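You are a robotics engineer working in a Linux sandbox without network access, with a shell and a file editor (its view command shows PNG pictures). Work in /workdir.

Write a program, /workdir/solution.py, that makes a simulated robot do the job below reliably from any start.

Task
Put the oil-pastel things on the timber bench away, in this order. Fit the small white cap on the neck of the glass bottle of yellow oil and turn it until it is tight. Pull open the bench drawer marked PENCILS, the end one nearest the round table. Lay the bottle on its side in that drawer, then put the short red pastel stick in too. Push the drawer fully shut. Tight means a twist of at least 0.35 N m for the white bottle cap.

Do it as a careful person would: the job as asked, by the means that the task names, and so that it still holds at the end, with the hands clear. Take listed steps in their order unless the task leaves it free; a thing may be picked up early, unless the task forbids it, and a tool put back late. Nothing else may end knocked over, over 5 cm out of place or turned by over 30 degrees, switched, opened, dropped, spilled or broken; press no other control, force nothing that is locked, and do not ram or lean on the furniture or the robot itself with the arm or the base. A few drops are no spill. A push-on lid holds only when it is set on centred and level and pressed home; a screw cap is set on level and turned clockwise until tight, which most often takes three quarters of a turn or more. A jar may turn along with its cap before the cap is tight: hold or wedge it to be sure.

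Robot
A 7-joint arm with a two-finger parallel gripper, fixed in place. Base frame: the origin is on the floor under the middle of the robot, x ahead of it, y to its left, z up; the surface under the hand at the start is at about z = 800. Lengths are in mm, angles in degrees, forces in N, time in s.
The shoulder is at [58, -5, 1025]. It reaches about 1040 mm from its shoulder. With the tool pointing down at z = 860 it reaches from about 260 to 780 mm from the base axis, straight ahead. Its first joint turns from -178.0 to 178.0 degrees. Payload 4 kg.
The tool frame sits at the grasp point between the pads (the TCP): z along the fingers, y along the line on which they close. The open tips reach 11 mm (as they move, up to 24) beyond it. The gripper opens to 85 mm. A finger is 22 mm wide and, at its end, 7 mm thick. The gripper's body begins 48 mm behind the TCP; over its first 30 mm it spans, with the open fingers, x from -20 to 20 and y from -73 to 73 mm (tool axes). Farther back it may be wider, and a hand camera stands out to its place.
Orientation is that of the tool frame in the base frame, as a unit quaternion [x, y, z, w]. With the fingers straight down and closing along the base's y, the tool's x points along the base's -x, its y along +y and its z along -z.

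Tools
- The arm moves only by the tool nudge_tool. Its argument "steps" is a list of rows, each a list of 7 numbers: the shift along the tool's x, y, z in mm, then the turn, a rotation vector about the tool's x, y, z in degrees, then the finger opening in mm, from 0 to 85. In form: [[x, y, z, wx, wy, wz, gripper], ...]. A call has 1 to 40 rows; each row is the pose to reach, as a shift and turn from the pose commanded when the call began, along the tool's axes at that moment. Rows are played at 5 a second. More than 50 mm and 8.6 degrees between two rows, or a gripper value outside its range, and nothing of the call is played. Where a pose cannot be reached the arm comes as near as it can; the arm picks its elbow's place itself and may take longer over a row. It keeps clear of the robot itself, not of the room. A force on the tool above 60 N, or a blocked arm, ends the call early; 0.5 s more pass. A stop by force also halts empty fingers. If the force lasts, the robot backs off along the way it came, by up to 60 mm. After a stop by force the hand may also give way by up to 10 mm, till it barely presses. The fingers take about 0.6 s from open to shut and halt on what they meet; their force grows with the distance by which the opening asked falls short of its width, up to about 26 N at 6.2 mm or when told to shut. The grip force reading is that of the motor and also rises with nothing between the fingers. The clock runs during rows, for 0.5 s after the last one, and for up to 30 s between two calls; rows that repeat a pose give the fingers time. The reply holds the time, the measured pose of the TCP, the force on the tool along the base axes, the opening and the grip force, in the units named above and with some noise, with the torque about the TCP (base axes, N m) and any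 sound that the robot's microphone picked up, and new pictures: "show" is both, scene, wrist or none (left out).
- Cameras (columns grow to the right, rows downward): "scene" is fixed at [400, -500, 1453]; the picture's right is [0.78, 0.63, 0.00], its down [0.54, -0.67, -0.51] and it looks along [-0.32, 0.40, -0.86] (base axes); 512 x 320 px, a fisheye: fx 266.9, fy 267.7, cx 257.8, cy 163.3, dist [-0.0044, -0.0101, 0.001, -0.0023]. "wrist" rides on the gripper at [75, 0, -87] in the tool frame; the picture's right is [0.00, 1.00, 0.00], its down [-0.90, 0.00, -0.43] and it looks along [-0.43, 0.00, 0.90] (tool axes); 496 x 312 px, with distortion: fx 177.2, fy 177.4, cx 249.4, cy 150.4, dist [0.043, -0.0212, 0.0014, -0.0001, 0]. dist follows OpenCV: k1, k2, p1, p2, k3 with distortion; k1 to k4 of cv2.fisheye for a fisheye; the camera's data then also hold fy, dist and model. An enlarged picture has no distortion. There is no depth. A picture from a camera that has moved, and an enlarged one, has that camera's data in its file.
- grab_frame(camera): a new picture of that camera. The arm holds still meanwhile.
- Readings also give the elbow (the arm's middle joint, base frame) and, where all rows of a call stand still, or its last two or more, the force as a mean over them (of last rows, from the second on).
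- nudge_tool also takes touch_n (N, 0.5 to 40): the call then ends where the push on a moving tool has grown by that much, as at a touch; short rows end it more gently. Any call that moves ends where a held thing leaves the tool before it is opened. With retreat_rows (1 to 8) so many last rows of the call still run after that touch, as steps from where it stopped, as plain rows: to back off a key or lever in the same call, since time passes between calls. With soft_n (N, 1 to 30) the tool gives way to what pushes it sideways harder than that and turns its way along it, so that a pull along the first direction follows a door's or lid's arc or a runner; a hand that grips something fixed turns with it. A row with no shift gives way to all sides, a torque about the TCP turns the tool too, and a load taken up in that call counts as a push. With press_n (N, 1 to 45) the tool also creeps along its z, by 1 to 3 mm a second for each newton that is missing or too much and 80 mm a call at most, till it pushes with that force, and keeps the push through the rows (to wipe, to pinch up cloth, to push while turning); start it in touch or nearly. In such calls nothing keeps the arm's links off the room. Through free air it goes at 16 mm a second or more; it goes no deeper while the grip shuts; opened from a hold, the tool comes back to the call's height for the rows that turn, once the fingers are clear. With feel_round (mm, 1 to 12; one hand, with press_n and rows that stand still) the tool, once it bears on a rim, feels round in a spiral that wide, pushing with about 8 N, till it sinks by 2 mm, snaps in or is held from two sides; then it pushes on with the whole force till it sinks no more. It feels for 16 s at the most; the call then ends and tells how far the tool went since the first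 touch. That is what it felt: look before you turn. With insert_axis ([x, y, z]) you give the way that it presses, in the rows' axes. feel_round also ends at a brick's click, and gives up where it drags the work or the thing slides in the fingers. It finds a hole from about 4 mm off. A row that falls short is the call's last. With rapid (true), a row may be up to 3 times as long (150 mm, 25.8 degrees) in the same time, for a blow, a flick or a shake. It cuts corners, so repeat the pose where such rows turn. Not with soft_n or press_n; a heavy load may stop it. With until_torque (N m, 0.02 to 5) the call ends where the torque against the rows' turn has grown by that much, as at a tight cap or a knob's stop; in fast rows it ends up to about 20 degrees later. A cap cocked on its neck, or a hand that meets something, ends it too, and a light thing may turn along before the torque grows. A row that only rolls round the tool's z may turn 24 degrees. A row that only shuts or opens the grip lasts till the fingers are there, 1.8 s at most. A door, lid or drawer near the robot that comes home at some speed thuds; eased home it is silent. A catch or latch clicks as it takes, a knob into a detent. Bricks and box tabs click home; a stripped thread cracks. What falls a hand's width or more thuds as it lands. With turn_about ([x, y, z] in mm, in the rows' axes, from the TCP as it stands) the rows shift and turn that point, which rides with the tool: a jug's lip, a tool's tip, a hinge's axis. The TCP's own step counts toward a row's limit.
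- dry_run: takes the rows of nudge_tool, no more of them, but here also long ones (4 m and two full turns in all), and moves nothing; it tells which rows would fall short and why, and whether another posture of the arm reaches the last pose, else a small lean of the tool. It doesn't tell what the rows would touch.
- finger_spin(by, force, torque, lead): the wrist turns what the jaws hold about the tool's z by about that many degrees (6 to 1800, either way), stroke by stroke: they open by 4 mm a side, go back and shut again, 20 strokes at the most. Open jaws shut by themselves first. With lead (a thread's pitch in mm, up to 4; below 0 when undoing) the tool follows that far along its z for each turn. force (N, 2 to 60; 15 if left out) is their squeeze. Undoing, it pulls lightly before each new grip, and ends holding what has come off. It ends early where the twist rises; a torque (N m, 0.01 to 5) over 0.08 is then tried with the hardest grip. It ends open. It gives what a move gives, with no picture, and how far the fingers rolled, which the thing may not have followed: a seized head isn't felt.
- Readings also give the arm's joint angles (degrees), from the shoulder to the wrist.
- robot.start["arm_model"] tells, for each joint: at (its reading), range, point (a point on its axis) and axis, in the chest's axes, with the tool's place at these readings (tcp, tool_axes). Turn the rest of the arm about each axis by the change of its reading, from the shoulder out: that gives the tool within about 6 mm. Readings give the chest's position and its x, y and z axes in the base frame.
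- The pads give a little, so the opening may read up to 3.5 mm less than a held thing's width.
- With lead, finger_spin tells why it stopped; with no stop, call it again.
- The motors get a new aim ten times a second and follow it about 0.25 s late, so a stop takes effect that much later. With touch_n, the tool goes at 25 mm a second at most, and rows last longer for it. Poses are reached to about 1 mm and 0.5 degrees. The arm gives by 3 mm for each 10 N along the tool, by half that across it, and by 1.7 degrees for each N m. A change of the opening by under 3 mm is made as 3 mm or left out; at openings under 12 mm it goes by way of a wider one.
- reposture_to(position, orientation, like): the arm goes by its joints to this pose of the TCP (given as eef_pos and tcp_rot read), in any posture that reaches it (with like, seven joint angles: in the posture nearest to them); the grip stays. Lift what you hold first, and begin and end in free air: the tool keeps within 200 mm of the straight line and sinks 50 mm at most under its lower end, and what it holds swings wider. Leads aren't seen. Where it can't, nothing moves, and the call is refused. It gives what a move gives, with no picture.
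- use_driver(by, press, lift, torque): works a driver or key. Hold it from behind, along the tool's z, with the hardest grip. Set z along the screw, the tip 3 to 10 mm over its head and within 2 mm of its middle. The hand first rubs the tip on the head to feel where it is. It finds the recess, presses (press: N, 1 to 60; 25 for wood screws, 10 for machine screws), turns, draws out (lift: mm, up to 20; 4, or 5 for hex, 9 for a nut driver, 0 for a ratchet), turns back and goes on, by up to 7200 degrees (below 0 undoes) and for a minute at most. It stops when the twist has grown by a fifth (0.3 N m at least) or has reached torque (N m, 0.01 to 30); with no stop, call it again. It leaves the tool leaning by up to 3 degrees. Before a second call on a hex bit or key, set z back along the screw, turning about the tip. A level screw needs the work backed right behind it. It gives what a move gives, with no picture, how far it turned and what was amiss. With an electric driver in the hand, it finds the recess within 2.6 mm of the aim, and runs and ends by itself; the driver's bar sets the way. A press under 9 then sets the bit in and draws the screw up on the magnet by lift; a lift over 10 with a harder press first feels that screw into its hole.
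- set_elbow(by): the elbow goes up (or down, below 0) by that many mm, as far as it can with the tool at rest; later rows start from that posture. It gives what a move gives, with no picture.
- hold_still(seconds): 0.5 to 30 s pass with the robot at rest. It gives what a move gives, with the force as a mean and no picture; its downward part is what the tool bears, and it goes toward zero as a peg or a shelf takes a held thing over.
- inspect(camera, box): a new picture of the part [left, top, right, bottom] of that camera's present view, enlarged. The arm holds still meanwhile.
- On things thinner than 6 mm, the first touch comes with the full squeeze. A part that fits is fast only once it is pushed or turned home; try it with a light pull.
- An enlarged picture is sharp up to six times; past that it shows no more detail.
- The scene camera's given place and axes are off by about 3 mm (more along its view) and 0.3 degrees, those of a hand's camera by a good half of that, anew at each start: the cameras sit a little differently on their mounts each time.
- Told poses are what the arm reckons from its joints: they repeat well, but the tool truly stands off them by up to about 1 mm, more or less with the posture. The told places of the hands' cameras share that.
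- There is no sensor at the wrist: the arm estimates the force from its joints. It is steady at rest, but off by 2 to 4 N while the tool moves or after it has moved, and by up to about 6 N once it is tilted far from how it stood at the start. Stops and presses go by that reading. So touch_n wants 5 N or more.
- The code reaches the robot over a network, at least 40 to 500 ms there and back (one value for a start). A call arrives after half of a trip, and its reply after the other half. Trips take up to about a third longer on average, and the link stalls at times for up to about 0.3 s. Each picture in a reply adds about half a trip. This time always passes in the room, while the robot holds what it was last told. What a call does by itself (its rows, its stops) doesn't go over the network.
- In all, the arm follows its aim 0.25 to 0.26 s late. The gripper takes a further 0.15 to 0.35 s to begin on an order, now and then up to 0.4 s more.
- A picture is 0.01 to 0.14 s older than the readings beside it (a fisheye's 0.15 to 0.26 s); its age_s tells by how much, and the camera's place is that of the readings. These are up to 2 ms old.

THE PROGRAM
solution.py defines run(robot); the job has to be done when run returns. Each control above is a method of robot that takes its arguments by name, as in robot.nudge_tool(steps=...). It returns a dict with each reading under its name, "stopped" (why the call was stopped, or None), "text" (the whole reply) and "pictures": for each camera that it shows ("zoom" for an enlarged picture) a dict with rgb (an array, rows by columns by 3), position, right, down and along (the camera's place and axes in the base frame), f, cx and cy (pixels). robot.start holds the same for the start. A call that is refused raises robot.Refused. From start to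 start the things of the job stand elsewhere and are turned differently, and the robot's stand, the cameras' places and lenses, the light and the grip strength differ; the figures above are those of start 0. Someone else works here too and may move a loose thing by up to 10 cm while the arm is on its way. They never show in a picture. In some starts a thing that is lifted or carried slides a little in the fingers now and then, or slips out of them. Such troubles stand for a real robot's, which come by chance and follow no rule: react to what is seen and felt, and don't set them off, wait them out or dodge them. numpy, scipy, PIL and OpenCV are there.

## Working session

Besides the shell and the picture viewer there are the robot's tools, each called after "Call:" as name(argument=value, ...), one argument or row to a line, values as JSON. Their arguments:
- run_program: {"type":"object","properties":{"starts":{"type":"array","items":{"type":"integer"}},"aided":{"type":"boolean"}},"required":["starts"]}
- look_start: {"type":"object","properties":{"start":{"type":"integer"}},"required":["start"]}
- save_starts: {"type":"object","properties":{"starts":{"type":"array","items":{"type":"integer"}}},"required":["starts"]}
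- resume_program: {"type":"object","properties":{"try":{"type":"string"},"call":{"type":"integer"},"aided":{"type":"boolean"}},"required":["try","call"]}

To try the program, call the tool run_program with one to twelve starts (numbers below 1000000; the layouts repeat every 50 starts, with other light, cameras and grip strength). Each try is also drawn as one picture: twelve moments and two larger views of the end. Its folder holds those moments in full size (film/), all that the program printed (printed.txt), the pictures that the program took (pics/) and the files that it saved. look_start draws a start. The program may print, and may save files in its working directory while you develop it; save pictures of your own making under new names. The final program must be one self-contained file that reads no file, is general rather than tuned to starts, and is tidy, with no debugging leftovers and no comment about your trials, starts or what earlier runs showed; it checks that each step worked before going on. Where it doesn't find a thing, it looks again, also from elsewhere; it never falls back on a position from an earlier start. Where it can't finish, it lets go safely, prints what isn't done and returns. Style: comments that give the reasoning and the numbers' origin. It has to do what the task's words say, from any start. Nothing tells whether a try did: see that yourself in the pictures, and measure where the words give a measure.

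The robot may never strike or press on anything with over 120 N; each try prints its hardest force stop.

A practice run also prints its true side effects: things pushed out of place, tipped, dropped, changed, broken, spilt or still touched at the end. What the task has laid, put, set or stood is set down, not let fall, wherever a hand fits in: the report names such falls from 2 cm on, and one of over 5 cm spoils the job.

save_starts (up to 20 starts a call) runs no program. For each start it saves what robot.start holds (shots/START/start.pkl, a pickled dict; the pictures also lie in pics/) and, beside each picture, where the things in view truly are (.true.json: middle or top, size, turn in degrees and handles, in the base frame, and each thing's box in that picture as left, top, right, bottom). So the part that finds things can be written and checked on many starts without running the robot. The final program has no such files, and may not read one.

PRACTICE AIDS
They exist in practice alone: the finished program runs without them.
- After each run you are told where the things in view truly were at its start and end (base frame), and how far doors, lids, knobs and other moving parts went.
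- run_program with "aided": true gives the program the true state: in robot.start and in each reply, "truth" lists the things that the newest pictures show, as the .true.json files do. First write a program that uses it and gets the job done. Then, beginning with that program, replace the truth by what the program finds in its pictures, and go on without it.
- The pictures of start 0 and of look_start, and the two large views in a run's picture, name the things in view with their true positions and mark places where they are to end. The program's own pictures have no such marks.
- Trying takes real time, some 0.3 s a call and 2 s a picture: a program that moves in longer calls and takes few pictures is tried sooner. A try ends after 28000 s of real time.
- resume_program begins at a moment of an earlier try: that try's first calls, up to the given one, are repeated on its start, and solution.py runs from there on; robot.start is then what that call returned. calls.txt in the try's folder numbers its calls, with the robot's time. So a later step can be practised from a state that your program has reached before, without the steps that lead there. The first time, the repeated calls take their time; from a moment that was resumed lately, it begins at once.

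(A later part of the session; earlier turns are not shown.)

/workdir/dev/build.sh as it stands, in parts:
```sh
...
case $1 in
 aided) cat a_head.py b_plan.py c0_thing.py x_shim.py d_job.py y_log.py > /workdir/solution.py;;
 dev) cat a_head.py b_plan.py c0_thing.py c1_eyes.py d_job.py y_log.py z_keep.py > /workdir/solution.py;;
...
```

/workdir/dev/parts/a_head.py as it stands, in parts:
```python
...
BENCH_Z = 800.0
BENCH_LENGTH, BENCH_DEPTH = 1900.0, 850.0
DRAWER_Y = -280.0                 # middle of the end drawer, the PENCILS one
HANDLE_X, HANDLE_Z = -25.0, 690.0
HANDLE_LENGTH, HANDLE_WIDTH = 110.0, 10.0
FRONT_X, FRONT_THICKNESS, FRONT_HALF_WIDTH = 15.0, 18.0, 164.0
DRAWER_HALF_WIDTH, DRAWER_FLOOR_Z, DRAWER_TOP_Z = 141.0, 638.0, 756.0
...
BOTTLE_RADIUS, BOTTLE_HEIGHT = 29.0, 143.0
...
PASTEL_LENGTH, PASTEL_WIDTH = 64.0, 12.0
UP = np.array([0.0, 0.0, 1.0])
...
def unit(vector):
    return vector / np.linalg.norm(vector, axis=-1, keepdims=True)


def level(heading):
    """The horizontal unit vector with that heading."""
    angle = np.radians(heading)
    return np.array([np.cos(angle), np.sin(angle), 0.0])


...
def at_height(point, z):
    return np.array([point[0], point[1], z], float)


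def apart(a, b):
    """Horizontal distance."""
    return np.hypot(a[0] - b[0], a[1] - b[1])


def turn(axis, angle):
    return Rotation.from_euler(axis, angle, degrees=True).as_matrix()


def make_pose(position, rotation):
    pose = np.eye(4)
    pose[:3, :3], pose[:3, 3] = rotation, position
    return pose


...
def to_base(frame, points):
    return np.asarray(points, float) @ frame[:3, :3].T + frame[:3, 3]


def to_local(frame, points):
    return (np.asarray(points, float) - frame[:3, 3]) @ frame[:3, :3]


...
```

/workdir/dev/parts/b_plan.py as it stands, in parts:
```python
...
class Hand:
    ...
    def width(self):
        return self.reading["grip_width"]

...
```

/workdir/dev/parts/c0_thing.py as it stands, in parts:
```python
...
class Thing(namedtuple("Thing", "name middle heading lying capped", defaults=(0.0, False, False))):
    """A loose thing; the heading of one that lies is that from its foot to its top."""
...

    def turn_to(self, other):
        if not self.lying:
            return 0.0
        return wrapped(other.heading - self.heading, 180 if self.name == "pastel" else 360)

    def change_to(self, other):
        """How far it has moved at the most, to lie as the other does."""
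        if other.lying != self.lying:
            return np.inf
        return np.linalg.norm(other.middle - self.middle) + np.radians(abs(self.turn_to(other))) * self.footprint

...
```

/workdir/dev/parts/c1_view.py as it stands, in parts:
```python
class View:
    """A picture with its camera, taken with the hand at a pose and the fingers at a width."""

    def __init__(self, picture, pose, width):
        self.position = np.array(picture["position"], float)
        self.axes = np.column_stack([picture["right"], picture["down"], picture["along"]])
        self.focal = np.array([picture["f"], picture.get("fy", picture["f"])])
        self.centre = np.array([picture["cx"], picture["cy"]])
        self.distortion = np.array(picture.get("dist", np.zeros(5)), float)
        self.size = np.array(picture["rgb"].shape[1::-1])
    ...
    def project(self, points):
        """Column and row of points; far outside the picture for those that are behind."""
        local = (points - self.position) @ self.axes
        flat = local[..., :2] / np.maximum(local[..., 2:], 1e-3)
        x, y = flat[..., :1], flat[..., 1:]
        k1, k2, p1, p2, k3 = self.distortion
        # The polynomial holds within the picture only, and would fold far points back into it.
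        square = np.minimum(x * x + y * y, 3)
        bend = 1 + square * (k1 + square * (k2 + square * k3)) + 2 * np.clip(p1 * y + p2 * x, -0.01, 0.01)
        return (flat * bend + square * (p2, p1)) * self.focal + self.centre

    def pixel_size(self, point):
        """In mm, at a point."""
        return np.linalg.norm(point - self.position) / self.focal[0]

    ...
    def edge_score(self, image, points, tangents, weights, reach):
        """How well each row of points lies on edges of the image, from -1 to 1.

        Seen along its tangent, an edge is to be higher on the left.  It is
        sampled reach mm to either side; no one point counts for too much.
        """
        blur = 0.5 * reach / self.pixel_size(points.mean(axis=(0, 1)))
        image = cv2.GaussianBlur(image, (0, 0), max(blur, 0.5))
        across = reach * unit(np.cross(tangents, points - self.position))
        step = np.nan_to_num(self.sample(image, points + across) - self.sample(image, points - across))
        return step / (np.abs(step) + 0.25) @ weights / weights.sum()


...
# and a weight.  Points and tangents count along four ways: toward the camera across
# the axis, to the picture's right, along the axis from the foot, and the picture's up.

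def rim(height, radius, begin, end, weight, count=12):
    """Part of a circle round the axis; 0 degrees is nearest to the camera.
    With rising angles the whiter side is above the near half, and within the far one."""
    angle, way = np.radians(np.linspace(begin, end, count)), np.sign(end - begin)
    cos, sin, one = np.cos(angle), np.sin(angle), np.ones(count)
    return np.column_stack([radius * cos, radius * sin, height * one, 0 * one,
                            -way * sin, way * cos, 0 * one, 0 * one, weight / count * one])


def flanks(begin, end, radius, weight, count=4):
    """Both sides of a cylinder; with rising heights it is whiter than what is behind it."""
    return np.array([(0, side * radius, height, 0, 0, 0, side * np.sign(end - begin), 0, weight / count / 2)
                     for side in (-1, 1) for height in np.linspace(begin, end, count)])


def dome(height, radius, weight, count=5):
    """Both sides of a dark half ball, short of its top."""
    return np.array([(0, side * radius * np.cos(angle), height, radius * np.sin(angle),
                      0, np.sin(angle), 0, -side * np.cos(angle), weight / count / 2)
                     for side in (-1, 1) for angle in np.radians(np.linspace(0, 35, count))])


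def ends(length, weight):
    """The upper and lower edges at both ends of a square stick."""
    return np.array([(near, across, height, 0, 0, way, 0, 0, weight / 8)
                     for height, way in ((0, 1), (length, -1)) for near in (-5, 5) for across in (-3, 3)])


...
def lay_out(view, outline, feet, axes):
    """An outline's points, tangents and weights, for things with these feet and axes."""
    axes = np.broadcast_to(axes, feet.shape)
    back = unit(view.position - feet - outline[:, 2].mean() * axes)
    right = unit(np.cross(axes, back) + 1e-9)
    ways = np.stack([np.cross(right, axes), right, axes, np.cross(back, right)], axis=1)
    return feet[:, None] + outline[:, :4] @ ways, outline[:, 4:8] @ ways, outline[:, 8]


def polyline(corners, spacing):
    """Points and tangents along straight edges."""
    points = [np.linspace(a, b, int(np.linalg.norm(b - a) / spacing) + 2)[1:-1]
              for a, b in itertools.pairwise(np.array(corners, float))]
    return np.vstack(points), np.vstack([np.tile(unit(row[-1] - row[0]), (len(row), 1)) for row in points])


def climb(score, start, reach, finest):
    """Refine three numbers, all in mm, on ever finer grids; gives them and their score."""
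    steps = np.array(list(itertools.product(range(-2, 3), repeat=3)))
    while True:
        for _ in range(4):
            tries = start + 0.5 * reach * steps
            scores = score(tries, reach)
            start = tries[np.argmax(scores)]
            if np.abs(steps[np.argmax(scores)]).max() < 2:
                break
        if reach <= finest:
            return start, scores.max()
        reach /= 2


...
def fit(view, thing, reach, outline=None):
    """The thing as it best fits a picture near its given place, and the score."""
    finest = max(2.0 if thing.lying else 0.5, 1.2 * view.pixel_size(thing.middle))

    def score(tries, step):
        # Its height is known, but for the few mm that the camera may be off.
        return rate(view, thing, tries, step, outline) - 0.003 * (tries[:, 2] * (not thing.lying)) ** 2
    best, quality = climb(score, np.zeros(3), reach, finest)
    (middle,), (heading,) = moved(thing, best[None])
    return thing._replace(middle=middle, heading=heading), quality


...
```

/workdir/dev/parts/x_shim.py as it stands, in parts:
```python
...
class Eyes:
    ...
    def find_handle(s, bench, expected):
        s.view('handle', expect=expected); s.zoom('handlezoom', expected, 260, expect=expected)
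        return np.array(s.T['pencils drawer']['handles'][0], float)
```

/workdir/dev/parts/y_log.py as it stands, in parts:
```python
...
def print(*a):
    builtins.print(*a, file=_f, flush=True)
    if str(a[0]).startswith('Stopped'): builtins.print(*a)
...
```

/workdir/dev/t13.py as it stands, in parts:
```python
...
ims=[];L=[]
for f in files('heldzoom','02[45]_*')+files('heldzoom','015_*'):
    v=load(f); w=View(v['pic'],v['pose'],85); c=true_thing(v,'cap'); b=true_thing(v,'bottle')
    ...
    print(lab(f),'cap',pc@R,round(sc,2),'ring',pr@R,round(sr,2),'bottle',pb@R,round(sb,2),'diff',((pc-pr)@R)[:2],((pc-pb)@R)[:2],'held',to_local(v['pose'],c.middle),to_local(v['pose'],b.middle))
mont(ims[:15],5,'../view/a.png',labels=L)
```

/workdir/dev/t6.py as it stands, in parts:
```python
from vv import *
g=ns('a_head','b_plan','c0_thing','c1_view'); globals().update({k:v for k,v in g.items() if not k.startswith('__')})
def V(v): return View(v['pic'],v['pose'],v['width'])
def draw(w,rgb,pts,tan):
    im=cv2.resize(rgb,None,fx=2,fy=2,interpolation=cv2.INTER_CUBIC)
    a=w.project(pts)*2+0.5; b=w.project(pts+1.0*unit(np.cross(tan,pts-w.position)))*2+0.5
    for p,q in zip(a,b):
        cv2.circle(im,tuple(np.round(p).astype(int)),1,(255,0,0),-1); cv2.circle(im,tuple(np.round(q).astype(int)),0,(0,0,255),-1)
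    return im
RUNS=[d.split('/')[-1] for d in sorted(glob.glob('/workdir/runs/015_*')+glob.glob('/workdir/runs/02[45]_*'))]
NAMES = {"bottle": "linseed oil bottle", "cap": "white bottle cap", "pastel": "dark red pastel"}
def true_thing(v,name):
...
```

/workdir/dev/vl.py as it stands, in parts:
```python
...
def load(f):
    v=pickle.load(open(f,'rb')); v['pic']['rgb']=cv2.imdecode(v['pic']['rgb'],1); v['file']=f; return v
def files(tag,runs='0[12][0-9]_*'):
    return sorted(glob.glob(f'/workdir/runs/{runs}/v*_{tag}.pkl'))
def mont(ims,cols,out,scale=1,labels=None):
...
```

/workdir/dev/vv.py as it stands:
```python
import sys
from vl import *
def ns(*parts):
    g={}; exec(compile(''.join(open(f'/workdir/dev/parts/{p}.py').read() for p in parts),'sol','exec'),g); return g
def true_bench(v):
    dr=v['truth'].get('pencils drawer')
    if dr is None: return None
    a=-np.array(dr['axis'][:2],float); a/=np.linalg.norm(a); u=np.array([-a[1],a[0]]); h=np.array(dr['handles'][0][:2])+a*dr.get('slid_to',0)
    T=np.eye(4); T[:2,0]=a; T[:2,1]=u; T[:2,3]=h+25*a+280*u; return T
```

View /workdir/view/a.png

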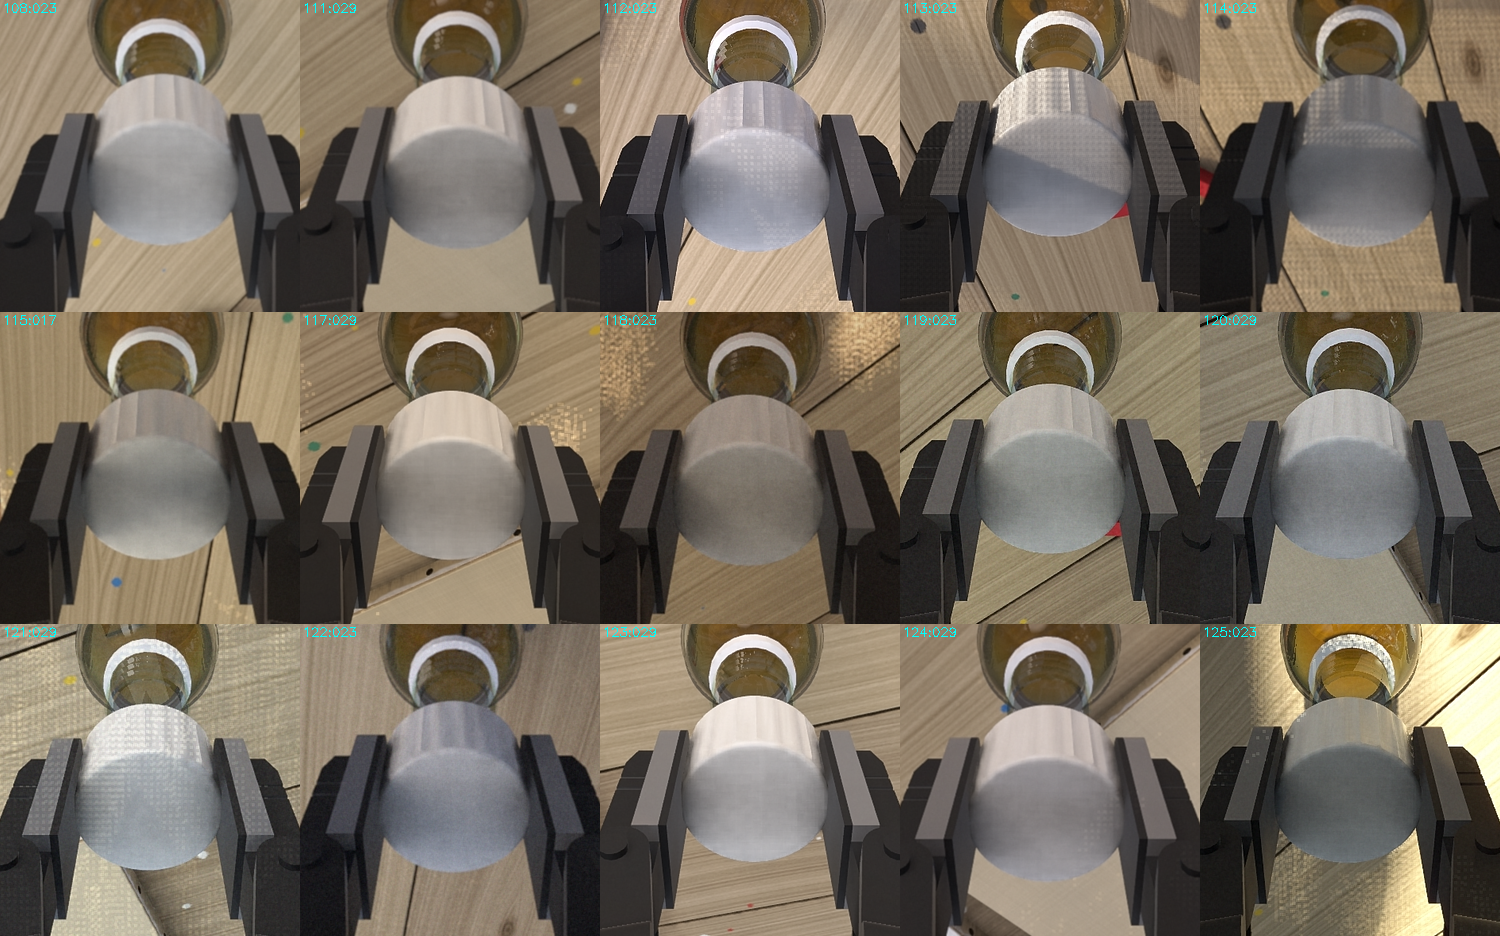

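```bash
cd /workdir/dev; for r in ../runs/02[45]_*; do echo -n "$(grep -c 'feel<set_cap_on' $r/log.txt) "; done; echo; cat > t14.py <<'E'
from t6 import *
np.set_printoptions(precision=1,suppress=True,linewidth=170)
v=load(files('heldzoom','025_*')[0]); print(v['truth']['white bottle cap'], v['truth']['pencils drawer'])
ims=[];L=[]
LABEL=polyline([(40,39,32),(40,-39,32),(40,-39,52),(40,39,52),(40,39,32)],6)
def handle_score(w,B,mid,tr,reach,feat):
    m=mid+tr@B[:3,:3].T
    bar=w.edge_score(feat,*lay_out(w,BAR,m,B[:3,1]),reach)
    P=m[:,None]+LABEL[0]@B[:3,:3].T
    lab_=w.edge_score(feat,P,LABEL[1]@B[:3,:3].T,np.ones(P.shape[1]),reach)
    return bar,lab_
rng=np.random.default_rng(0)
for f in files('handlezoom','02[45]_*'):
    v=load(f); w=V(v); B=true_bench(v); dr=v['truth']['pencils drawer']; mid=np.array(dr['handles'][0],float)
    if len(ims)<20: ims.append(v['pic']['rgb'][:,98:398]); L.append(lab(f))
    out=[]
    for feat in (w.plain,w.white):
        p,s=climb(lambda tr,r: sum(handle_score(w,B,mid,tr,r,feat))/2-0.001*tr[:,2]**2,rng.uniform(-8,8,3)*(1,1,0),8,1)
        out.append((p,np.ravel(handle_score(w,B,mid,p[None],1,feat))*100))
    print(lab(f),round(v['pulled']),*out[0],'|',*out[1])
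mont(ims,5,'../view/a.png',labels=L)
E
python t14.py
```

```text
1 1 1 1 1 1 0 1 1 1 1 1 1 1 1 1 
{'name': 'white bottle cap', 'centre': [695.0, -96.0, 980.0], 'size': [34.0, 34.0, 22.0], 'yaw': -38.0, 'tilt': 1, 'foot_top_z': [969.0, 992.0]} {'name': 'pencils drawer', 'centre': [799.0, -308.0, 670.0], 'handles': [[642.0, -465.0, 690.0]], 'moves': 'slides', 'axis': [-0.71, -0.71, 0.0], 'now': 0.0, 'shut_open': [0.0, 340.0]}
108:027 0 [ 3.7  9.3 -6. ] [51.7 32.3] | [ 4.3  9.5 -5.5] [72.5 60.8]
108:045 267 [ 8.2  8.7 -3. ] [52.5 29.6] | [13.5  9.1 -4. ] [71.3 57. ]
111:033 0 [ 6.7  0.5 -5. ] [51.1 36.3] | [ 8.3 -0.2 -5.5] [62.9 64. ]
111:051 267 [ 5.8  0.3 -4.5] [52.9 37.2] | [ 8.  -0.3 -5.5] [66.7 65.2]
112:027 0 [ 5.8  2.6 -3. ] [55.8 39.9] | [ 7.2 10.  -3. ] [70.9 65.7]
112:045 269 [10.   0.2 -3. ] [55.4 36.4] | [12.5  0.4 -3.5] [75.8 63.9]
113:027 0 [ 6.8 -5.3 -4.5] [48.8 36.6] | [ 8.7 -1.4 -5. ] [64.1 64.1]
113:051 266 [ 8.5 -8.1 -7.5] [45.7 39.2] | [10.7 -8.4 -8.5] [67.1 65.9]
114:027 0 [ 5.3 -6.7 -3.5] [50.3 35.7] | [  6.3 -11.5  -3.5] [61.2 61.3]
114:045 267 [ 8.4 -6.6 -6. ] [47.5 35.4] | [11.7 -7.8 -7.5] [69.1 62.1]
115:021 0 [ 6.   4.7 -3.5] [52.1 36.3] | [ 8.8  6.3 -4. ] [71.4 68.5]
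115:045 270 [ 6.2  4.6 -4. ] [54. 36.] | [ 7.7  5.6 -4. ] [72.5 69.7]
117:033 0 [ 9.5 -1.2 -6. ] [55.7 39. ] | [11.3 -2.1 -6.5] [72.7 68.2]
117:051 268 [ 8.7 -1.1 -6. ] [58.5 40.7] | [ 9.  -1.  -5.5] [73.1 62. ]
118:027 0 [ 4.1  3.3 -0.5] [50.9 35.2] | [ 4.4  9.8 -0.5] [64.1 63.8]
118:051 269 [ 5.8  3.  -3.5] [54.8 30.8] | [ 9.3  4.7 -4. ] [74.4 55.7]
119:027 0 [ 7.4  3.6 -2. ] [50.1 39.1] | [ 7.7  9.7 -2. ] [69.7 64.9]
119:051 270 [ 7.8  3.3 -2. ] [50.9 38.8] | [ 7.6  9.1 -2. ] [69.8 66.5]
120:033 0 [ 7.1 -0.8 -6.5] [52.6 40.5] | [11.  -2.  -7.5] [70.2 66.7]
120:057 269 [ 6.6 -3.8 -4.5] [51.8 38.4] | [ 8.1 -5.  -4. ] [73.2 54.7]
121:033 0 [ 6.5 -4.1 -6. ] [54.4 35.4] | [ 9.5 -4.9 -7.5] [68.4 61.8]
121:057 267 [ 6.7 -4.4 -6. ] [56.  36.6] | [ 9.1 -0.6 -7. ] [69.7 58.2]
122:027 0 [ 3.5 -4.5 -0.5] [56.3 33. ] | [ 5.1 -6.9 -0.5] [74.5 57.5]
122:045 267 [ 4.8 -4.1 -3. ] [57.9 29.3] | [ 8.  -5.4 -3.5] [75.5 55.3]
123:033 0 [ 8.5 -1.9 -7.5] [54.  37.9] | [10.7 -3.4 -8.5] [68.5 65.3]
123:051 227 [ 8.2 -2.7 -7. ] [56.2 36.2] | [ 9.9 -0.6 -8. ] [69.4 60.3]
124:033 0 [ 2.1  0.  -4. ] [56.1 35. ] | [ 4.   0.1 -5. ] [63.7 63.5]
124:051 266 [ 1.8  0.1 -4. ] [56.6 38.7] | [ 4.4 -0.7 -5. ] [70.3 64.7]
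125:027 0 [12.1  6.7 -3. ] [34.2 33.5] | [12.9  7.1 -3. ] [55.2 66. ]
125:051 269 [ 9.1  4.5 -2.5] [52.3 36.2] | [ 9.3 11.8 -2.5] [70.5 65.9]
```

View /workdir/view/a.png

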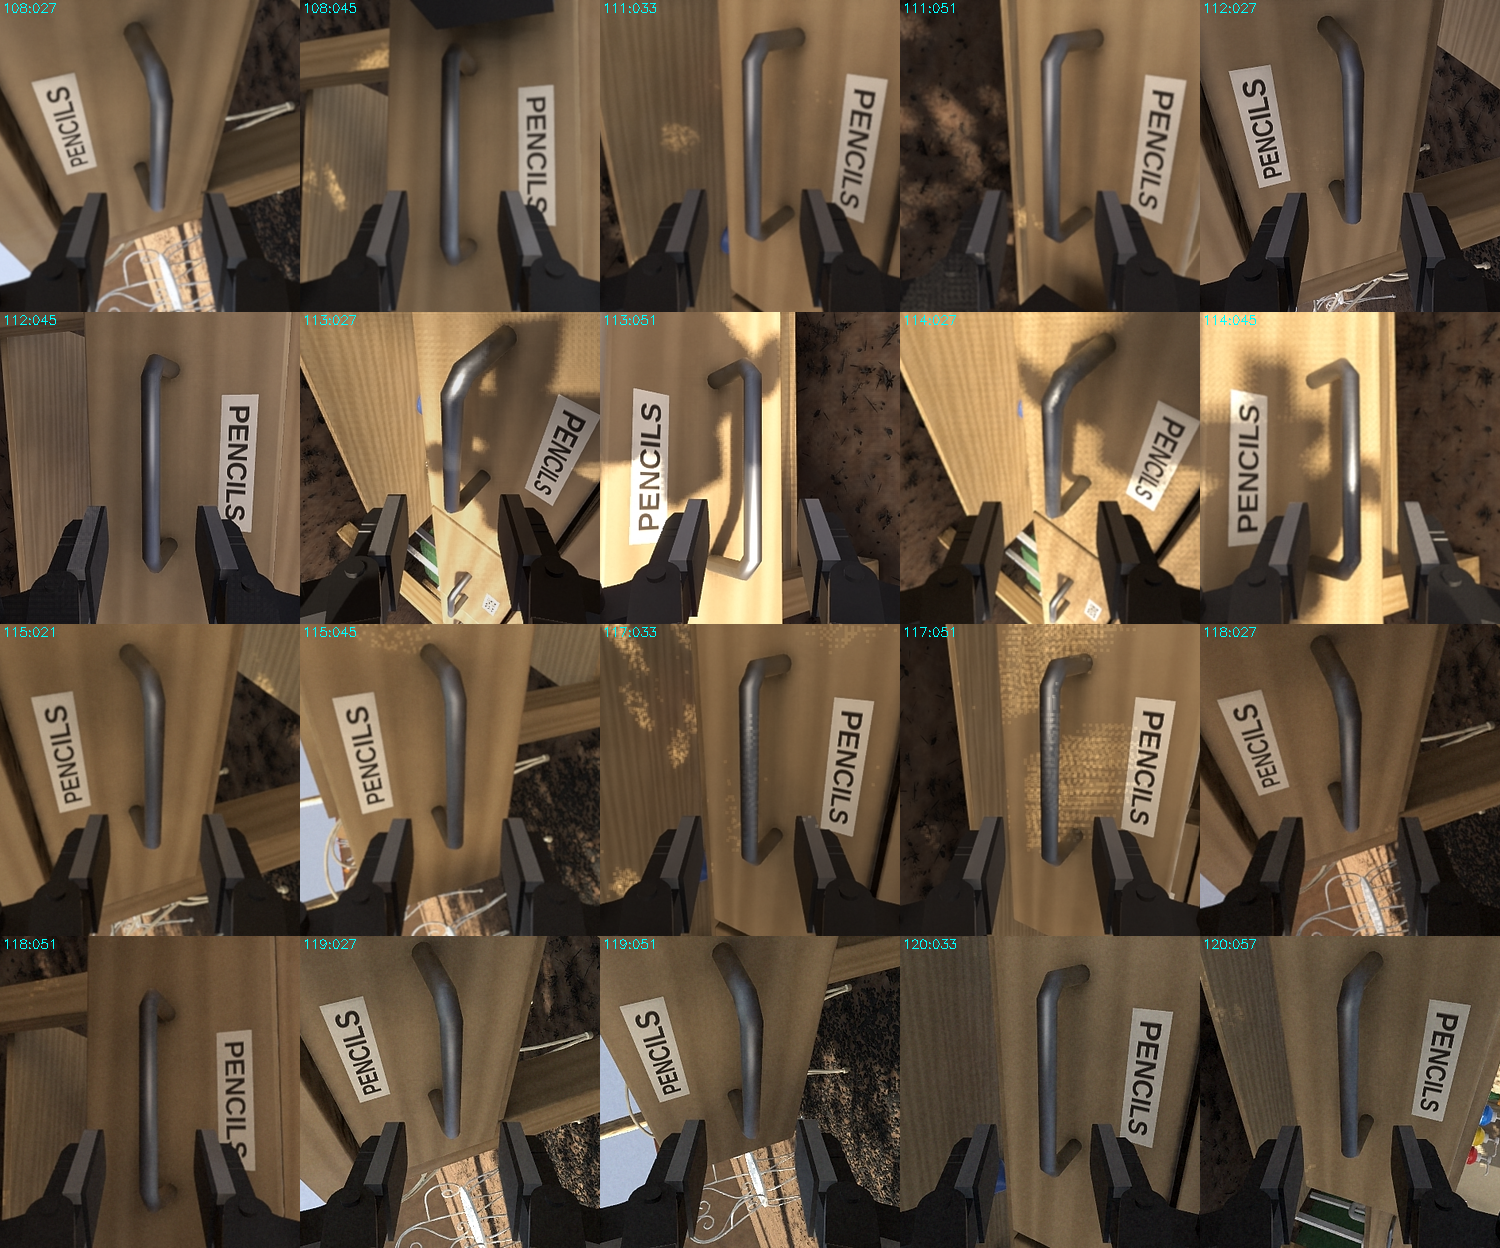

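```bash
cd /workdir/dev; cat > t14.py <<'E'
from t6 import *
np.set_printoptions(precision=1,suppress=True,linewidth=170)
D=[]
for f in files('handlezoom','02[45]_*'):
    v=load(f); D.append((V(v),true_bench(v),np.array(v['truth']['pencils drawer']['handles'][0],float),lab(f)))
def score(w,B,mid,tr,reach,q):
    r,x,z0,z1,h=q
    LABEL=polyline([(x,h,z0),(x,-h,z0),(x,-h,z1),(x,h,z1),(x,h,z0)],5)
    m=mid+tr@B[:3,:3].T
    bar=w.edge_score(w.plain,*lay_out(w,flanks(-40,40,r,1,10),m,B[:3,1]),reach)
    P=m[:,None]+LABEL[0]@B[:3,:3].T
    return bar,w.edge_score(w.white,P,LABEL[1]@B[:3,:3].T,np.ones(P.shape[1]),reach)
def ev(q,show=False):
    R=[]
    for w,B,mid,l in D[::1 if show else 2]:
        p,s=climb(lambda tr,r: sum(score(w,B,mid,tr,r,q))/2-0.001*(tr**2).sum(1),np.zeros(3),2,0.5); R.append((*p,s))
        if show: print(l,p,np.ravel(score(w,B,mid,p[None],1,q))*100)
    return np.mean(R,0)
q=np.array([5,40,32,52,39.]); best=ev(q)[3]
for it in range(3):
    for k,st in enumerate((0.4,1.5,1,1,1)):
        for sg in (1,-1):
            while True:
                q2=q.copy(); q2[k]+=sg*st/(1+it); e=ev(q2)[3]
                if e>best: q,best=q2,e
                else: break
    print(q,best,ev(q))
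ev(q,True)
E
python t14.py
```

```text
[ 5. 31. 32. 52. 40.] 0.4991450686128189 [ 4.3  0.7 -2.1  0.5]
[ 4.2 31.  32.  51.5 39.5] 0.5547999685150882 [ 2.6  0.7 -1.6  0.6]
[ 4.2 30.5 31.7 51.5 39.5] 0.5611276588325561 [ 2.4  0.7 -1.4  0.6]
108:027 [ 2.2  1.5 -5.8] [52.  79.6]
108:045 [ 2.8  2.5 -1.2] [54.9 58.6]
111:033 [-0.5  3.2  1.5] [57.4 63.9]
111:051 [-0.8  2.8  1.5] [58.6 64. ]
112:027 [ 3.5 -1.  -2.2] [58.2 82.8]
112:045 [ 3.2 -1.  -1. ] [57.3 63.6]
113:027 [ 3.5 -1.8 -1.8] [55.9 59.9]
113:051 [-1.8 -0.5  0.8] [49.4 63.8]
114:027 [ 3.  4. -1.] [57.  82.2]
114:045 [ 0.  -0.8  1.2] [53.5 63.9]
115:021 [ 3.   0.2 -2.8] [55.5 75.2]
115:045 [ 2.8  0.2 -3. ] [54.5 77.3]
117:033 [ 2.2  1.  -2. ] [59.8 69.4]
117:051 [ 1.2  1.2 -1.8] [62.7 69.3]
118:027 [ 3.8 -2.2 -0.8] [55.9 81.1]
118:051 [ 1.2 -1.  -2. ] [56.5 56.4]
119:027 [ 6.2 -3.  -2.2] [52.7 82.4]
119:051 [ 6.5 -3.2 -2.2] [50.5 82.8]
120:033 [ 2.   1.8 -3. ] [57.8 69.2]
120:057 [ 4.5  1.8 -3.5] [55.8 82.2]
121:033 [-0.8 -0.2  0.5] [60.1 59.6]
121:057 [-0.5 -0.8  0.2] [59.3 59.9]
122:027 [ 4.2  2.  -1. ] [56.6 80.2]
122:045 [ 1.5 -0.8 -1.8] [60.6 59.7]
123:033 [ 0.8  1.  -0.5] [59.7 62.2]
123:051 [ 1.5  1.5 -0.8] [60.3 61.9]
124:033 [-3.8  3.   1.8] [59.5 62.1]
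124:051 [-4.5  2.5  2. ] [61.5 64.4]
125:027 [ 6.8  1.  -1.5] [47.7 77.9]
125:051 [ 5.2  0.5 -1.8] [55.3 77.1]
```

```bash
cd /workdir/dev; python - <<'E'
s=open('t14.py').read()
s=s[:s.index('q=np.array([5,40')]+'''
import scipy.optimize as so
r=so.minimize(lambda q:-ev(q)[3],[4.1,30,32,51.5,39.5],method='Nelder-Mead',options=dict(maxfev=250,initial_simplex=np.vstack([[4.1,30,32,51.5,39.5],np.array([4.1,30,32,51.5,39.5])+np.diag([-.3,3,-2,-2,-1])])))
print(r.x,ev(r.x)); ev(r.x,True)
'''
open('t14.py','w').write(s)
E
python t14.py; grep -h 'grip<take_handle' ../runs/025_start11[4-9]/log.txt | sed 's/.* w //' | cut -c1-12 | tr '\n' ' '
```

```text
[ 4.1 37.3 29.  49.3 40. ] [-0.8  0.2  0.   0.6]
108:027 [-3.2  2.8 -3.2] [53.9 79.5]
108:045 [-1.8  2.5  0.5] [55.4 59.7]
111:033 [-0.2  1.5  1.2] [57.8 63.7]
111:051 [-0.2  1.   1.2] [58.4 65.7]
112:027 [-2.  0.  0.] [59.8 82.8]
112:045 [-0.2 -0.8  0.5] [59.4 61.2]
113:027 [ 1.8  1.  -0.2] [55.8 82.3]
113:051 [-1.2 -2.2  0.2] [50.9 64. ]
114:027 [ 1.  -0.8  0.5] [57.4 82.5]
114:045 [ 0.2 -1.8  0.8] [54.5 63.9]
115:021 [-2.2  1.5 -0.5] [56.9 74.1]
115:045 [-2.8  1.5 -0.8] [55.6 76.1]
117:033 [-0.2 -0.2 -0.5] [60.4 68.8]
117:051 [-0.8  0.  -0.5] [63.6 68.8]
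118:027 [-2.  -1.2  1.5] [56.5 81.9]
118:051 [-3.2 -1.5  0. ] [58.  57.1]
119:027 [ 0.  -2.2  0.2] [55.  82.1]
119:051 [ 0.5 -2.   0.2] [53.9 82.3]
120:033 [-0.8  0.5 -1.5] [57.4 66.4]
120:057 [-0.2  0.2 -1.5] [56.7 82.4]
121:033 [-0.2 -2.5  0. ] [60.3 60.2]
121:057 [-0.2 -2.8  0. ] [59.1 60.3]
122:027 [-1.5  0.8  1.5] [59.9 80.5]
122:045 [-2.8 -0.8  0. ] [61.3 56.4]
123:033 [ 0.8 -1.2 -0.8] [59.7 64.5]
123:051 [ 1.  -1.  -0.8] [60.2 62.3]
124:033 [-4.2  0.8  1.8] [61.2 64.2]
124:051 [-3.8  0.8  1.5] [61.2 64.2]
125:027 [1.8 2.2 0.5] [44.5 76.8]
125:051 [0.5 1.2 0.2] [57.6 79.4]
9.6 28.9 j [ 9.6 28.8 j [ 9.6 42.8 j [ 9.6 42.5 j [ 9.6 43.8 j [ 9.6 43.6 j [ 10.1 35.5 j  9.5 35.6 j [ 9.5 24.3 j [ 10.0 24.5 j  
```

```bash
cd /workdir/dev/parts; mkdir -p ../old; cp *.py ../old/; cat > c1_eyes.py <<'E'


class View:
    """A picture with its camera, taken with the hand at a pose and the fingers at a width."""

    def __init__(self, picture, pose, width):
        self.position = np.array(picture["position"], float)
        self.axes = np.column_stack([picture["right"], picture["down"], picture["along"]])
        self.focal = np.array([picture["f"], picture.get("fy", picture["f"])])
        self.centre = np.array([picture["cx"], picture["cy"]])
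        self.distortion = np.array(picture.get("dist", np.zeros(5)), float)
        self.size = np.array(picture["rgb"].shape[1::-1])
        # Differences of logarithms don't depend on the exposure or the colour cast.
        red, green, blue = np.log(np.moveaxis(picture["rgb"], 2, 0).astype(np.float32) + 12)
        self.bright = green
        self.white = blue + 2 * (blue - red)        # white over wood over oil
        self.plain = blue - red                     # steel over wood, in sun or shade
        self.red = red - 1.5 * green + 0.5 * blue   # the pastel over wood and oil
        self.pale = green + 4 * np.minimum(green - red, -0.03)      # the bench top over soil and mulch
        # What the gripper hides: the hulls of its fingers and its body, in the tool frame.
        half, tip = width / 2, 26 - width / 7
        finger = np.array([(12, half - 2, tip), (12, half + 10, tip), (-12, half - 2, tip - 20), (14, 75, -55),
                           (14, 42 + 0.7 * half, -27), (20, 0.7 * half - 4, -60), (20, 0.7 * half, -80), (20, 75, -80)])
        self.hidden = np.zeros(green.shape, np.uint8)
        for part in (finger, finger * (1, -1, 1), list(itertools.product([20], (-45, 45), (-52, -80)))):
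            cv2.fillConvexPoly(self.hidden, cv2.convexHull(self.project(to_base(pose, part)).astype(np.int32)), 1)

    def project(self, points):
        """Column and row of points; far outside the picture for those that are behind."""
        local = (points - self.position) @ self.axes
        flat = local[..., :2] / np.maximum(local[..., 2:], 1e-3)
        x, y = flat[..., :1], flat[..., 1:]
        k1, k2, p1, p2, k3 = self.distortion
        # The polynomial holds within the picture only, and would fold far points back into it.
        square = np.minimum(x * x + y * y, 3)
        bend = 1 + square * (k1 + square * (k2 + square * k3)) + 2 * np.clip(p1 * y + p2 * x, -0.01, 0.01)
        return np.clip((flat * bend + square * (p2, p1)) * self.focal + self.centre, -9999, 9999)

    def pixel_size(self, point):
        """In mm, at a point."""
        return np.linalg.norm(point - self.position) / self.focal[0]

    def sample(self, image, points):
        """An image's values at rows of points; NaN outside of it and behind the gripper."""
        return cv2.remap(np.where(self.hidden, np.float32("nan"), image), self.project(points).astype(np.float32),
                         None, cv2.INTER_LINEAR, borderValue=np.nan)

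    def edge_score(self, image, points, tangents, weights, reach):
        """How well each row of points lies on edges of the image, from -1 to 1.

        Seen along its tangent, an edge is to be higher on the left.  It is
        sampled reach mm to either side; no one point counts for too much.
        """
        image = blurred(image, np.clip(0.5 * reach / self.pixel_size(points.mean(axis=(0, 1))), 0.5, 12))
        across = reach * unit(np.cross(tangents, points - self.position))
        step = np.nan_to_num(self.sample(image, points + across) - self.sample(image, points - across))
        return step / (np.abs(step) + 0.25) @ weights / weights.sum()


def blurred(image, pixels):
    return cv2.GaussianBlur(image, (0, 0), pixels)


def climb(score, start, reach, finest):
    """Refine three numbers, all in mm, on ever finer grids; gives them and their score."""
    steps = np.array(list(itertools.product(range(-2, 3), repeat=3)))
    while True:
        for _ in range(4):
            tries = start + 0.5 * reach * steps
            scores = score(tries, reach)
            start = tries[np.argmax(scores)]
            if np.abs(steps[np.argmax(scores)]).max() < 2:
                break
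        if reach <= finest:
            return start, scores.max()
        reach /= 2


def polyline(corners, spacing):
    """Points and tangents along straight edges."""
    points = [np.linspace(a, b, int(np.linalg.norm(b - a) / spacing) + 2)[1:-1]
              for a, b in zip(np.array(corners[:-1], float), corners[1:])]
    return np.vstack(points), np.vstack([np.tile(unit(row[-1] - row[0]), (len(row), 1)) for row in points])


# ---- the bench

def rough_bench(views):
    """A first bench frame, or None: its top is pale and smooth, the ground darker or speckled."""
    cell, half, arm = 16.0, 150, 75
    offsets = cell * np.arange(-half, half + 1)
    plane = np.dstack([*np.meshgrid(offsets, offsets), np.full((len(offsets),) * 2, BENCH_Z)])
    votes = []
    for view in views:
        grain = np.abs(blurred(view.bright, 1.2) - blurred(view.bright, 3))
        # In sun and shade this is about 9.5 for the top, and 7 to 8 for the ground.
        smooth = blurred(view.bright, 3) - np.log(blurred(grain, 3) + 0.003)
        votes.append(view.sample(np.tanh(smooth - 8.4), plane))
    votes = (np.nansum(votes, axis=0) / np.maximum(np.isfinite(votes).sum(axis=0), 1)).astype(np.float32)
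    corners, around = plane[arm:-arm, arm:-arm], plane[half - arm:half + arm + 1, half - arm:half + arm + 1]
    best, bench = 0, None
    for heading in range(0, 360, 3):
        inward, left = level(heading), level(heading + 90)
        x, y = around @ inward, around @ left
        # Left out are the canvases, the chairs, and the drawers' fronts that may show under the edge.
        bare = (x > 0) & (y < 0) & (x < np.where(y > CLUTTER_Y, 650, CLUTTER_X))
        ground = ((x < -40) | (y > 20) & (x < 300)) * np.exp(-np.maximum(-x, y).clip(0) / 300)
        template = bare - ground - 0.5 * ((y > 0) & (y < 100) & (x > 300))
        beside_robot = np.maximum(corners @ inward, -corners @ left) > 150
        scores = cv2.matchTemplate(votes, template.astype(np.float32), cv2.TM_CCORR)
        _, score, _, (column, row) = cv2.minMaxLoc(scores, beside_robot.astype(np.uint8))
        if score > best:
            best, bench = score, make_pose(at_height(corners[row, column], 0), turn("z", heading))
    return bench


def fit_bench(views, bench):
    """Refine a bench frame on the top's two edges; gives it, and the score of the worse edge."""
    edges = [polyline([(700, 0, BENCH_Z), (0, 0, BENCH_Z)], 10), polyline([(0, 0, BENCH_Z), (0, -900, BENCH_Z)], 10)]

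    def frames(tries):
        return np.array([bench @ make_pose((x, y, 0), turn("z", np.degrees(swing / 400))) for x, y, swing in tries])

    def scores(tries, reach):
        moves = frames(tries).transpose(0, 2, 1)
        for points, tangents in edges:
            shown = [np.isfinite(view.sample(view.pale, to_base(bench, [points]))[0]) + 1e-6 for view in views]
            yield sum(weights.sum() * view.edge_score(view.pale, points @ moves[:, :3, :3] + moves[:, 3:, :3],
                                                      tangents @ moves[:, :3, :3], weights, reach)
                      for view, weights in zip(views, shown)) / max(np.sum(shown), 20)
    best, _ = climb(lambda tries, reach: sum(scores(tries, reach)), np.zeros(3), 24, 3)
    return frames([best])[0], min(scores([best], 6))[0]


# ---- the things

# Outlines of round things, as seen from any side.  A row holds a point, its tangent
# and a weight.  Points and tangents count along four ways: toward the camera across
# the axis, to the picture's right, along the axis from the foot, and the picture's up.

def rim(height, radius, begin, end, weight, count=12):
    """Part of a circle round the axis; 0 degrees is nearest to the camera.
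    With rising angles the whiter side is above the near half, and within the far one."""
    angle, way = np.radians(np.linspace(begin, end, count)), np.sign(end - begin)
    cos, sin, one = np.cos(angle), np.sin(angle), np.ones(count)
    return np.column_stack([radius * cos, radius * sin, height * one, 0 * one,
                            -way * sin, way * cos, 0 * one, 0 * one, weight / count * one])


def flanks(begin, end, radius, weight, count=4):
    """Both sides of a cylinder; with rising heights it is whiter than what is behind it."""
    return np.array([(0, side * radius, height, 0, 0, 0, side * np.sign(end - begin), 0, weight / count / 2)
                     for side in (-1, 1) for height in np.linspace(begin, end, count)])


def dome(height, radius, weight, count=5):
    """Both sides of a dark half ball, short of its top."""
    return np.array([(0, side * radius * np.cos(angle), height, radius * np.sin(angle),
                      0, np.sin(angle), 0, -side * np.cos(angle), weight / count / 2)
                     for side in (-1, 1) for angle in np.radians(np.linspace(0, 35, count))])


def stick_ends(length, weight):
    """The upper and lower edges at both ends of a square stick."""
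    return np.array([(near, across, height, 0, 0, way, 0, 0, weight / 8)
                     for height, way in ((0, 1), (length, -1)) for near in (-5, 5) for across in (-3, 3)])


# Heights and radii as fitted to wrist pictures.  The glass neck hardly shows; the white ring under it does.
RING = np.vstack([rim(119.0, 15.1, -90, 90, 2), rim(125.2, 12.5, 80, -80, 1.5)])
LABEL = np.vstack([rim(76.2, BOTTLE_RADIUS, 75, -75, 2), rim(19.3, BOTTLE_RADIUS, -75, 75, 1)])
BODY = np.vstack([LABEL, flanks(90, 80, BOTTLE_RADIUS, 1, 2), dome(90, BOTTLE_RADIUS, 1)])
CAPPED_TOP = np.vstack([rim(119.0, 15.1, -70, 70, 1.5), rim(146.1, 17.3, 100, 260, 1), flanks(128, 143, 17.3, 1.5)])
CAP = np.vstack([rim(21.3, 17.3, 90, 270, 4.5), flanks(5, 16, 17.3, 1, 2),
                 rim(21.3, 17.3, -80, 80, 2), rim(0, 17.3, -80, 80, 2.5)])
HELD_CAP = np.vstack([rim(21.3, 17.15, 110, 250, 1, 20), rim(0, 17.15, -80, 80, 1, 20)])
PASTEL = np.vstack([flanks(4, PASTEL_LENGTH - 4, 6.8, 2, 8), stick_ends(PASTEL_LENGTH, 1)])
HANDLE_BAR = flanks(-40, 40, 4.1, 1, 10)
# The PENCILS label, from the bar's middle along the bench's axes.
HANDLE_LABEL = polyline([(37.5, 40, 29), (37.5, -40, 29), (37.5, -40, 49.3), (37.5, 40, 49.3), (37.5, 40, 29)], 5)

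# In an enlarged picture a thing in full view scores about 0.7, and anything else under 0.35.
ENOUGH, SURE = {"bottle": 0.38, "cap": 0.45, "pastel": 0.5}, 0.6


def lay_out(view, outline, feet, axes):
    """An outline's points, tangents and weights, for things with these feet and axes."""
    axes = np.broadcast_to(axes, feet.shape)
    back = unit(view.position - feet - outline[:, 2].mean() * axes)
    right = unit(np.cross(axes, back) + 1e-9)
    ways = np.stack([np.cross(right, axes), right, axes, np.cross(back, right)], axis=1)
    return feet[:, None] + outline[:, :4] @ ways, outline[:, 4:8] @ ways, outline[:, 8]


def rate(view, thing, shifts, reach, outline=None):
    """How well a picture shows the thing after each of those shifts."""
    if outline is None:
        bottle = np.vstack([BODY, CAPPED_TOP if thing.capped else RING])
        outline = {"cap": CAP, "pastel": PASTEL, "bottle": bottle}[thing.name]
    middles, headings = thing.shift_by(shifts)
    angles = np.radians(headings)
    axes = np.column_stack([np.cos(angles), np.sin(angles), 0 * angles]) if thing.lying else UP
    image = view.red if thing.name == "pastel" else view.white
    return view.edge_score(image, *lay_out(view, outline, middles - thing.length / 2 * axes, axes), reach)


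def fit(view, thing):
    """The thing as it best fits a picture near its given place, and the score."""
    def score(shifts, reach):
        # Its height is known, but for the few mm that the camera may be off.
        return rate(view, thing, shifts, reach) - 0.003 * (shifts[:, 2] * (not thing.lying)) ** 2
    finest = max(2.0 if thing.lying else 0.5, 1.2 * view.pixel_size(thing.middle))
    best, quality = climb(score, np.zeros(3), 4.0, finest)
    return thing.shifted(best), quality


def scan(view, thing, places, count):
    """The likeliest few of many places for a thing, well apart, as fits with their scores."""
    angles = np.arange(0, 180 if thing.name == "pastel" else 360, 15 if thing.lying else 360)
    shifts = np.vstack([np.column_stack([(places - thing.middle)[:, :2], np.full(len(places), swing)])
                        for swing in np.radians(angles) * thing.footprint])
    scores = np.concatenate([rate(view, thing, part, 4.0) for part in np.array_split(shifts, 1 + len(shifts) // 4000)])
    found = []
    for _ in range(count):
        best = shifts[np.argmax(scores)]
        found.append(fit(view, thing.shifted(best)))
        scores[np.linalg.norm((shifts - best)[:, :2], axis=1) < 25] = -1
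    return found


def disc(centre, radius, spacing=4.0):
    """A horizontal grid of points."""
    offsets = spacing * np.arange(-(radius // spacing), radius // spacing + 1)
    return centre + np.array([(x, y, 0) for x in offsets for y in offsets if np.hypot(x, y) <= radius])


class Eyes:
    """Takes wrist pictures and finds things in them."""

    def __init__(self, hand):
        self.hand = hand
        # The camera rides on the hand, so one picture tells where a point will lie in any other.
        self.first_pose = hand.pose
        self.first_view = View(hand.reading["pictures"]["wrist"], hand.pose, hand.width)

    def view(self):
        picture = self.hand.robot.grab_frame(camera="wrist")["pictures"]["wrist"]
        return View(picture, self.hand.pose, self.hand.width)

    def zoom(self, point, span, width=None):
        """An enlarged picture that shows span mm round a point.  It has an exposure of
        its own, and so also shows what the sun bleaches in the whole picture."""
        first = self.first_view
        point = to_base(self.first_pose, to_local(self.hand.pose, point))
        pixels = first.project(point + span / 2 * np.vstack([first.axes.T[:2], -first.axes.T[:2]]))
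        extent = first.size * np.clip((np.ptp(pixels, axis=0) / first.size).max(), 0.17, 1)
        corner = np.clip(pixels.mean(axis=0) - extent / 2, 0, first.size - extent)
        reply = self.hand.robot.inspect(camera="wrist", box=[int(edge) for edge in (*corner, *(corner + extent))])
        return View(reply["pictures"]["zoom"], self.hand.pose, width or self.hand.width)

    def close_look(self, thing):
        """The best fit within 30 mm of a thing's supposed place, and its score."""
        view = self.zoom(thing.middle, thing.length + 75)
        return max(scan(view, thing, disc(thing.middle, 30), 2), key=lambda found: found[1])

    def find(self, view, guesses):
        """Look in a picture for a thing, given as pairs of how and where it may lie.
        Its likeliest places are then checked in enlarged pictures.  Gives it, or None."""
        likely = [found for thing, places in guesses for found in scan(view, thing, places, 3)]
        best, best_score = None, 0
        for thing, score in sorted(likely, key=lambda found: -found[1])[:3]:
            if score > 0.6 * ENOUGH[thing.name] and best_score < SURE:
                thing, score = self.close_look(thing)
                if score > max(best_score, ENOUGH[thing.name]):
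                    best, best_score = thing, score
        return best

    def find_again(self, thing):
        """A thing where it was, or as far off as someone may have moved it; else None."""
        seen, score = self.close_look(thing)
        if score > SURE or score > ENOUGH[thing.name] and thing.change_to(seen) < 10:
            return seen
        return self.find(self.view(), [(thing, disc(thing.middle, 130))])

    def cap_and_neck(self, cap, bottle):
        """The held cap's middle and the mouth of the bottle under it, each None if it
        doesn't show.  Both come from one picture, so that the camera's errors cancel."""
        view = self.zoom(cap.middle - 15 * UP, 75, width=85.0)
        places = []
        for thing, outline, enough in ((cap, HELD_CAP, 0.35), (bottle, RING, 0.55)):
            shifts = np.vstack([disc(height * UP, 10, 1.5) for height in (-6, -3, 0, 3)])
            start = shifts[np.argmax(rate(view, thing, shifts, 1.5, outline))]
            best, score = climb(lambda tries, reach: rate(view, thing, tries, reach, outline), start, 1.0, 0.25)
            places.append(thing.middle + best if score > enough else None)
        middle, neck = places
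        return middle, None if neck is None else neck + BOTTLE_HEIGHT / 2 * UP

    def find_handle(self, bench, expected):
        """The middle of the bar that has the label over it, anywhere along the drawer's way, or None."""
        axes = bench[:3, :3].T
        for span in (170, 1000):
            view = self.zoom(expected + 15 * UP, span)

            def score(shifts, reach):
                middles = expected + shifts @ axes
                points, tangents = (rows @ axes for rows in HANDLE_LABEL)
                bar = view.edge_score(view.plain, *lay_out(view, HANDLE_BAR, middles, axes[1]), reach)
                label = view.edge_score(view.white, middles[:, None] + points, tangents, np.ones(len(points)), reach)
                return (bar + label) / 2 - 0.001 * shifts[:, 2] ** 2
            shifts = np.array(list(itertools.product(range(-300, 301, 4), range(-16, 17, 4), (-3, 0, 3))), float)
            best, quality = climb(score, shifts[np.argmax(score(shifts, 3.0))], 2.0, max(1.0, view.pixel_size(expected)))
            if quality > 0.38:
                return expected + best @ axes
        return None
E
python - <<'E'
s=open('c0_thing.py').read()
s=s.replace('''    def turn_to(self, other):''','''    def shift_by(self, shifts):
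        """Its middles and headings after rows of x, y and a third number: how far
        it rises if it stands, and how far its end swings if it lies."""
        return (self.middle + shifts * (1, 1, not self.lying),
                self.heading + np.degrees(shifts[..., 2] / self.footprint) * self.lying)

    def shifted(self, shift):
        middle, heading = self.shift_by(shift)
        return self._replace(middle=middle, heading=heading)

    def turn_to(self, other):''')
open('c0_thing.py','w').write(s)
s=open('a_head.py').read()
s=s.replace("BENCH_LENGTH, BENCH_DEPTH = 1900.0, 850.0","BENCH_LENGTH, BENCH_DEPTH = 1700.0, 850.0\nCLUTTER_X, CLUTTER_Y = 325.0, -468.0      # canvases and paints fill the top behind and right of this")
s=s.replace("DRAWER_Y = -280.0 ","DRAWER_Y = -283.0 ")
s=s.replace("HANDLE_X, HANDLE_Z = -25.0, 690.0\nHANDLE_LENGTH, HANDLE_WIDTH = 110.0, 10.0","HANDLE_X, HANDLE_Z, HANDLE_WIDTH = -25.0, 690.0, 10.0")
s=s.replace("= 15.0, 18.0, 164.0","= 13.0, 20.0, 164.0")
open('a_head.py','w').write(s)
E
cd ..; sed -i "s/'c1_view'/'c1_eyes'/" t6.py; cat > t15.py <<'E'
from t6 import *
np.set_printoptions(precision=2,suppress=True,linewidth=170)
rng=np.random.default_rng(0)
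class FE(Eyes):
    def __init__(s,v): s.v=v
    def zoom(s,point,span,width=None): return View(s.v['pic'],s.v['pose'],width or s.v['width'])
R=[]
for f in files('heldzoom','02[45]_*'):
    v=load(f); c=true_thing(v,'cap'); b=true_thing(v,'bottle')
    m,n=FE(v).cap_and_neck(c.shifted(rng.uniform(-4,4,3)),b.shifted(rng.uniform(-4,4,3)*(1,1,0.5)))
    R.append(((m-c.middle)-(n-b.middle-71.5*UP))@v['pose'][:3,:3])
print('cap-neck',np.mean(R,0),np.std(R,0),np.abs(R).max(0))
R=[]
for f in files('handlezoom','02[45]_*'):
    v=load(f); B=true_bench(v); mid=np.array(v['truth']['pencils drawer']['handles'][0],float)
    h=FE(v).find_handle(B,mid+B[:3,:3]@(rng.uniform(-1,1,3)*(60,12,0)))
    R.append((h-mid)@B[:3,:3] if h is not None else [99]*3)
print('handle',np.mean(R,0),np.std(R,0),np.abs(R).max(0))
R=[]
for f in files('zoom_bottle','02[45]_*'):
    v=load(f)
    if v['width']<40:
        b=true_thing(v,'bottle'); k,s=FE(v).close_look(b.shifted(rng.uniform(-15,15,3)*(1,1,0))); R.append((s,apart(k.middle,b.middle)))
print('bottle under cap',np.array(R).T)
R=[]
for f in files('far_bottle'):
    v=load(f); b=true_thing(v,'bottle'); w=V(v)
    R.append(max(s for k,s in scan(w,Thing('cap',at_height(b.middle,811)),disc(b.middle,200),3) if apart(k.middle,true_thing(v,'cap').middle)>15))
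print('false cap at bottle',np.sort(R))
E
python t15.py
```

```text
cap-neck [-0.24  0.2   0.42] [0.72 0.59 1.26] [1.54 1.1  2.61]
handle [-0.52 -0.17  0.  ] [1.92 1.6  1.02] [4.74 3.05 3.  ]
bottle under cap [[0.66 0.67 0.67 0.66 0.75 0.76 0.56 0.58 0.67 0.66 0.71 0.7  0.69 0.69 0.72 0.72 0.71 0.74 0.75 0.72 0.69 0.69 0.58 0.59 0.65 0.67 0.68 0.66 0.72 0.73]
 [1.72 1.81 2.28 2.43 1.21 1.39 1.49 1.68 1.22 1.5  1.57 1.65 1.35 1.29 1.37 0.98 1.81 2.24 2.47 2.26 1.66 1.46 1.16 1.07 1.07 1.22 0.33 1.03 1.46 2.03]]
false cap at bottle [0.15 0.17 0.19 0.21 0.21 0.21 0.22 0.22 0.22 0.22 0.23 0.24 0.25 0.28 0.28 0.29 0.3  0.3  0.3  0.31 0.31 0.32 0.33 0.34 0.34 0.35 0.36 0.38 0.38 0.4  0.42]
```

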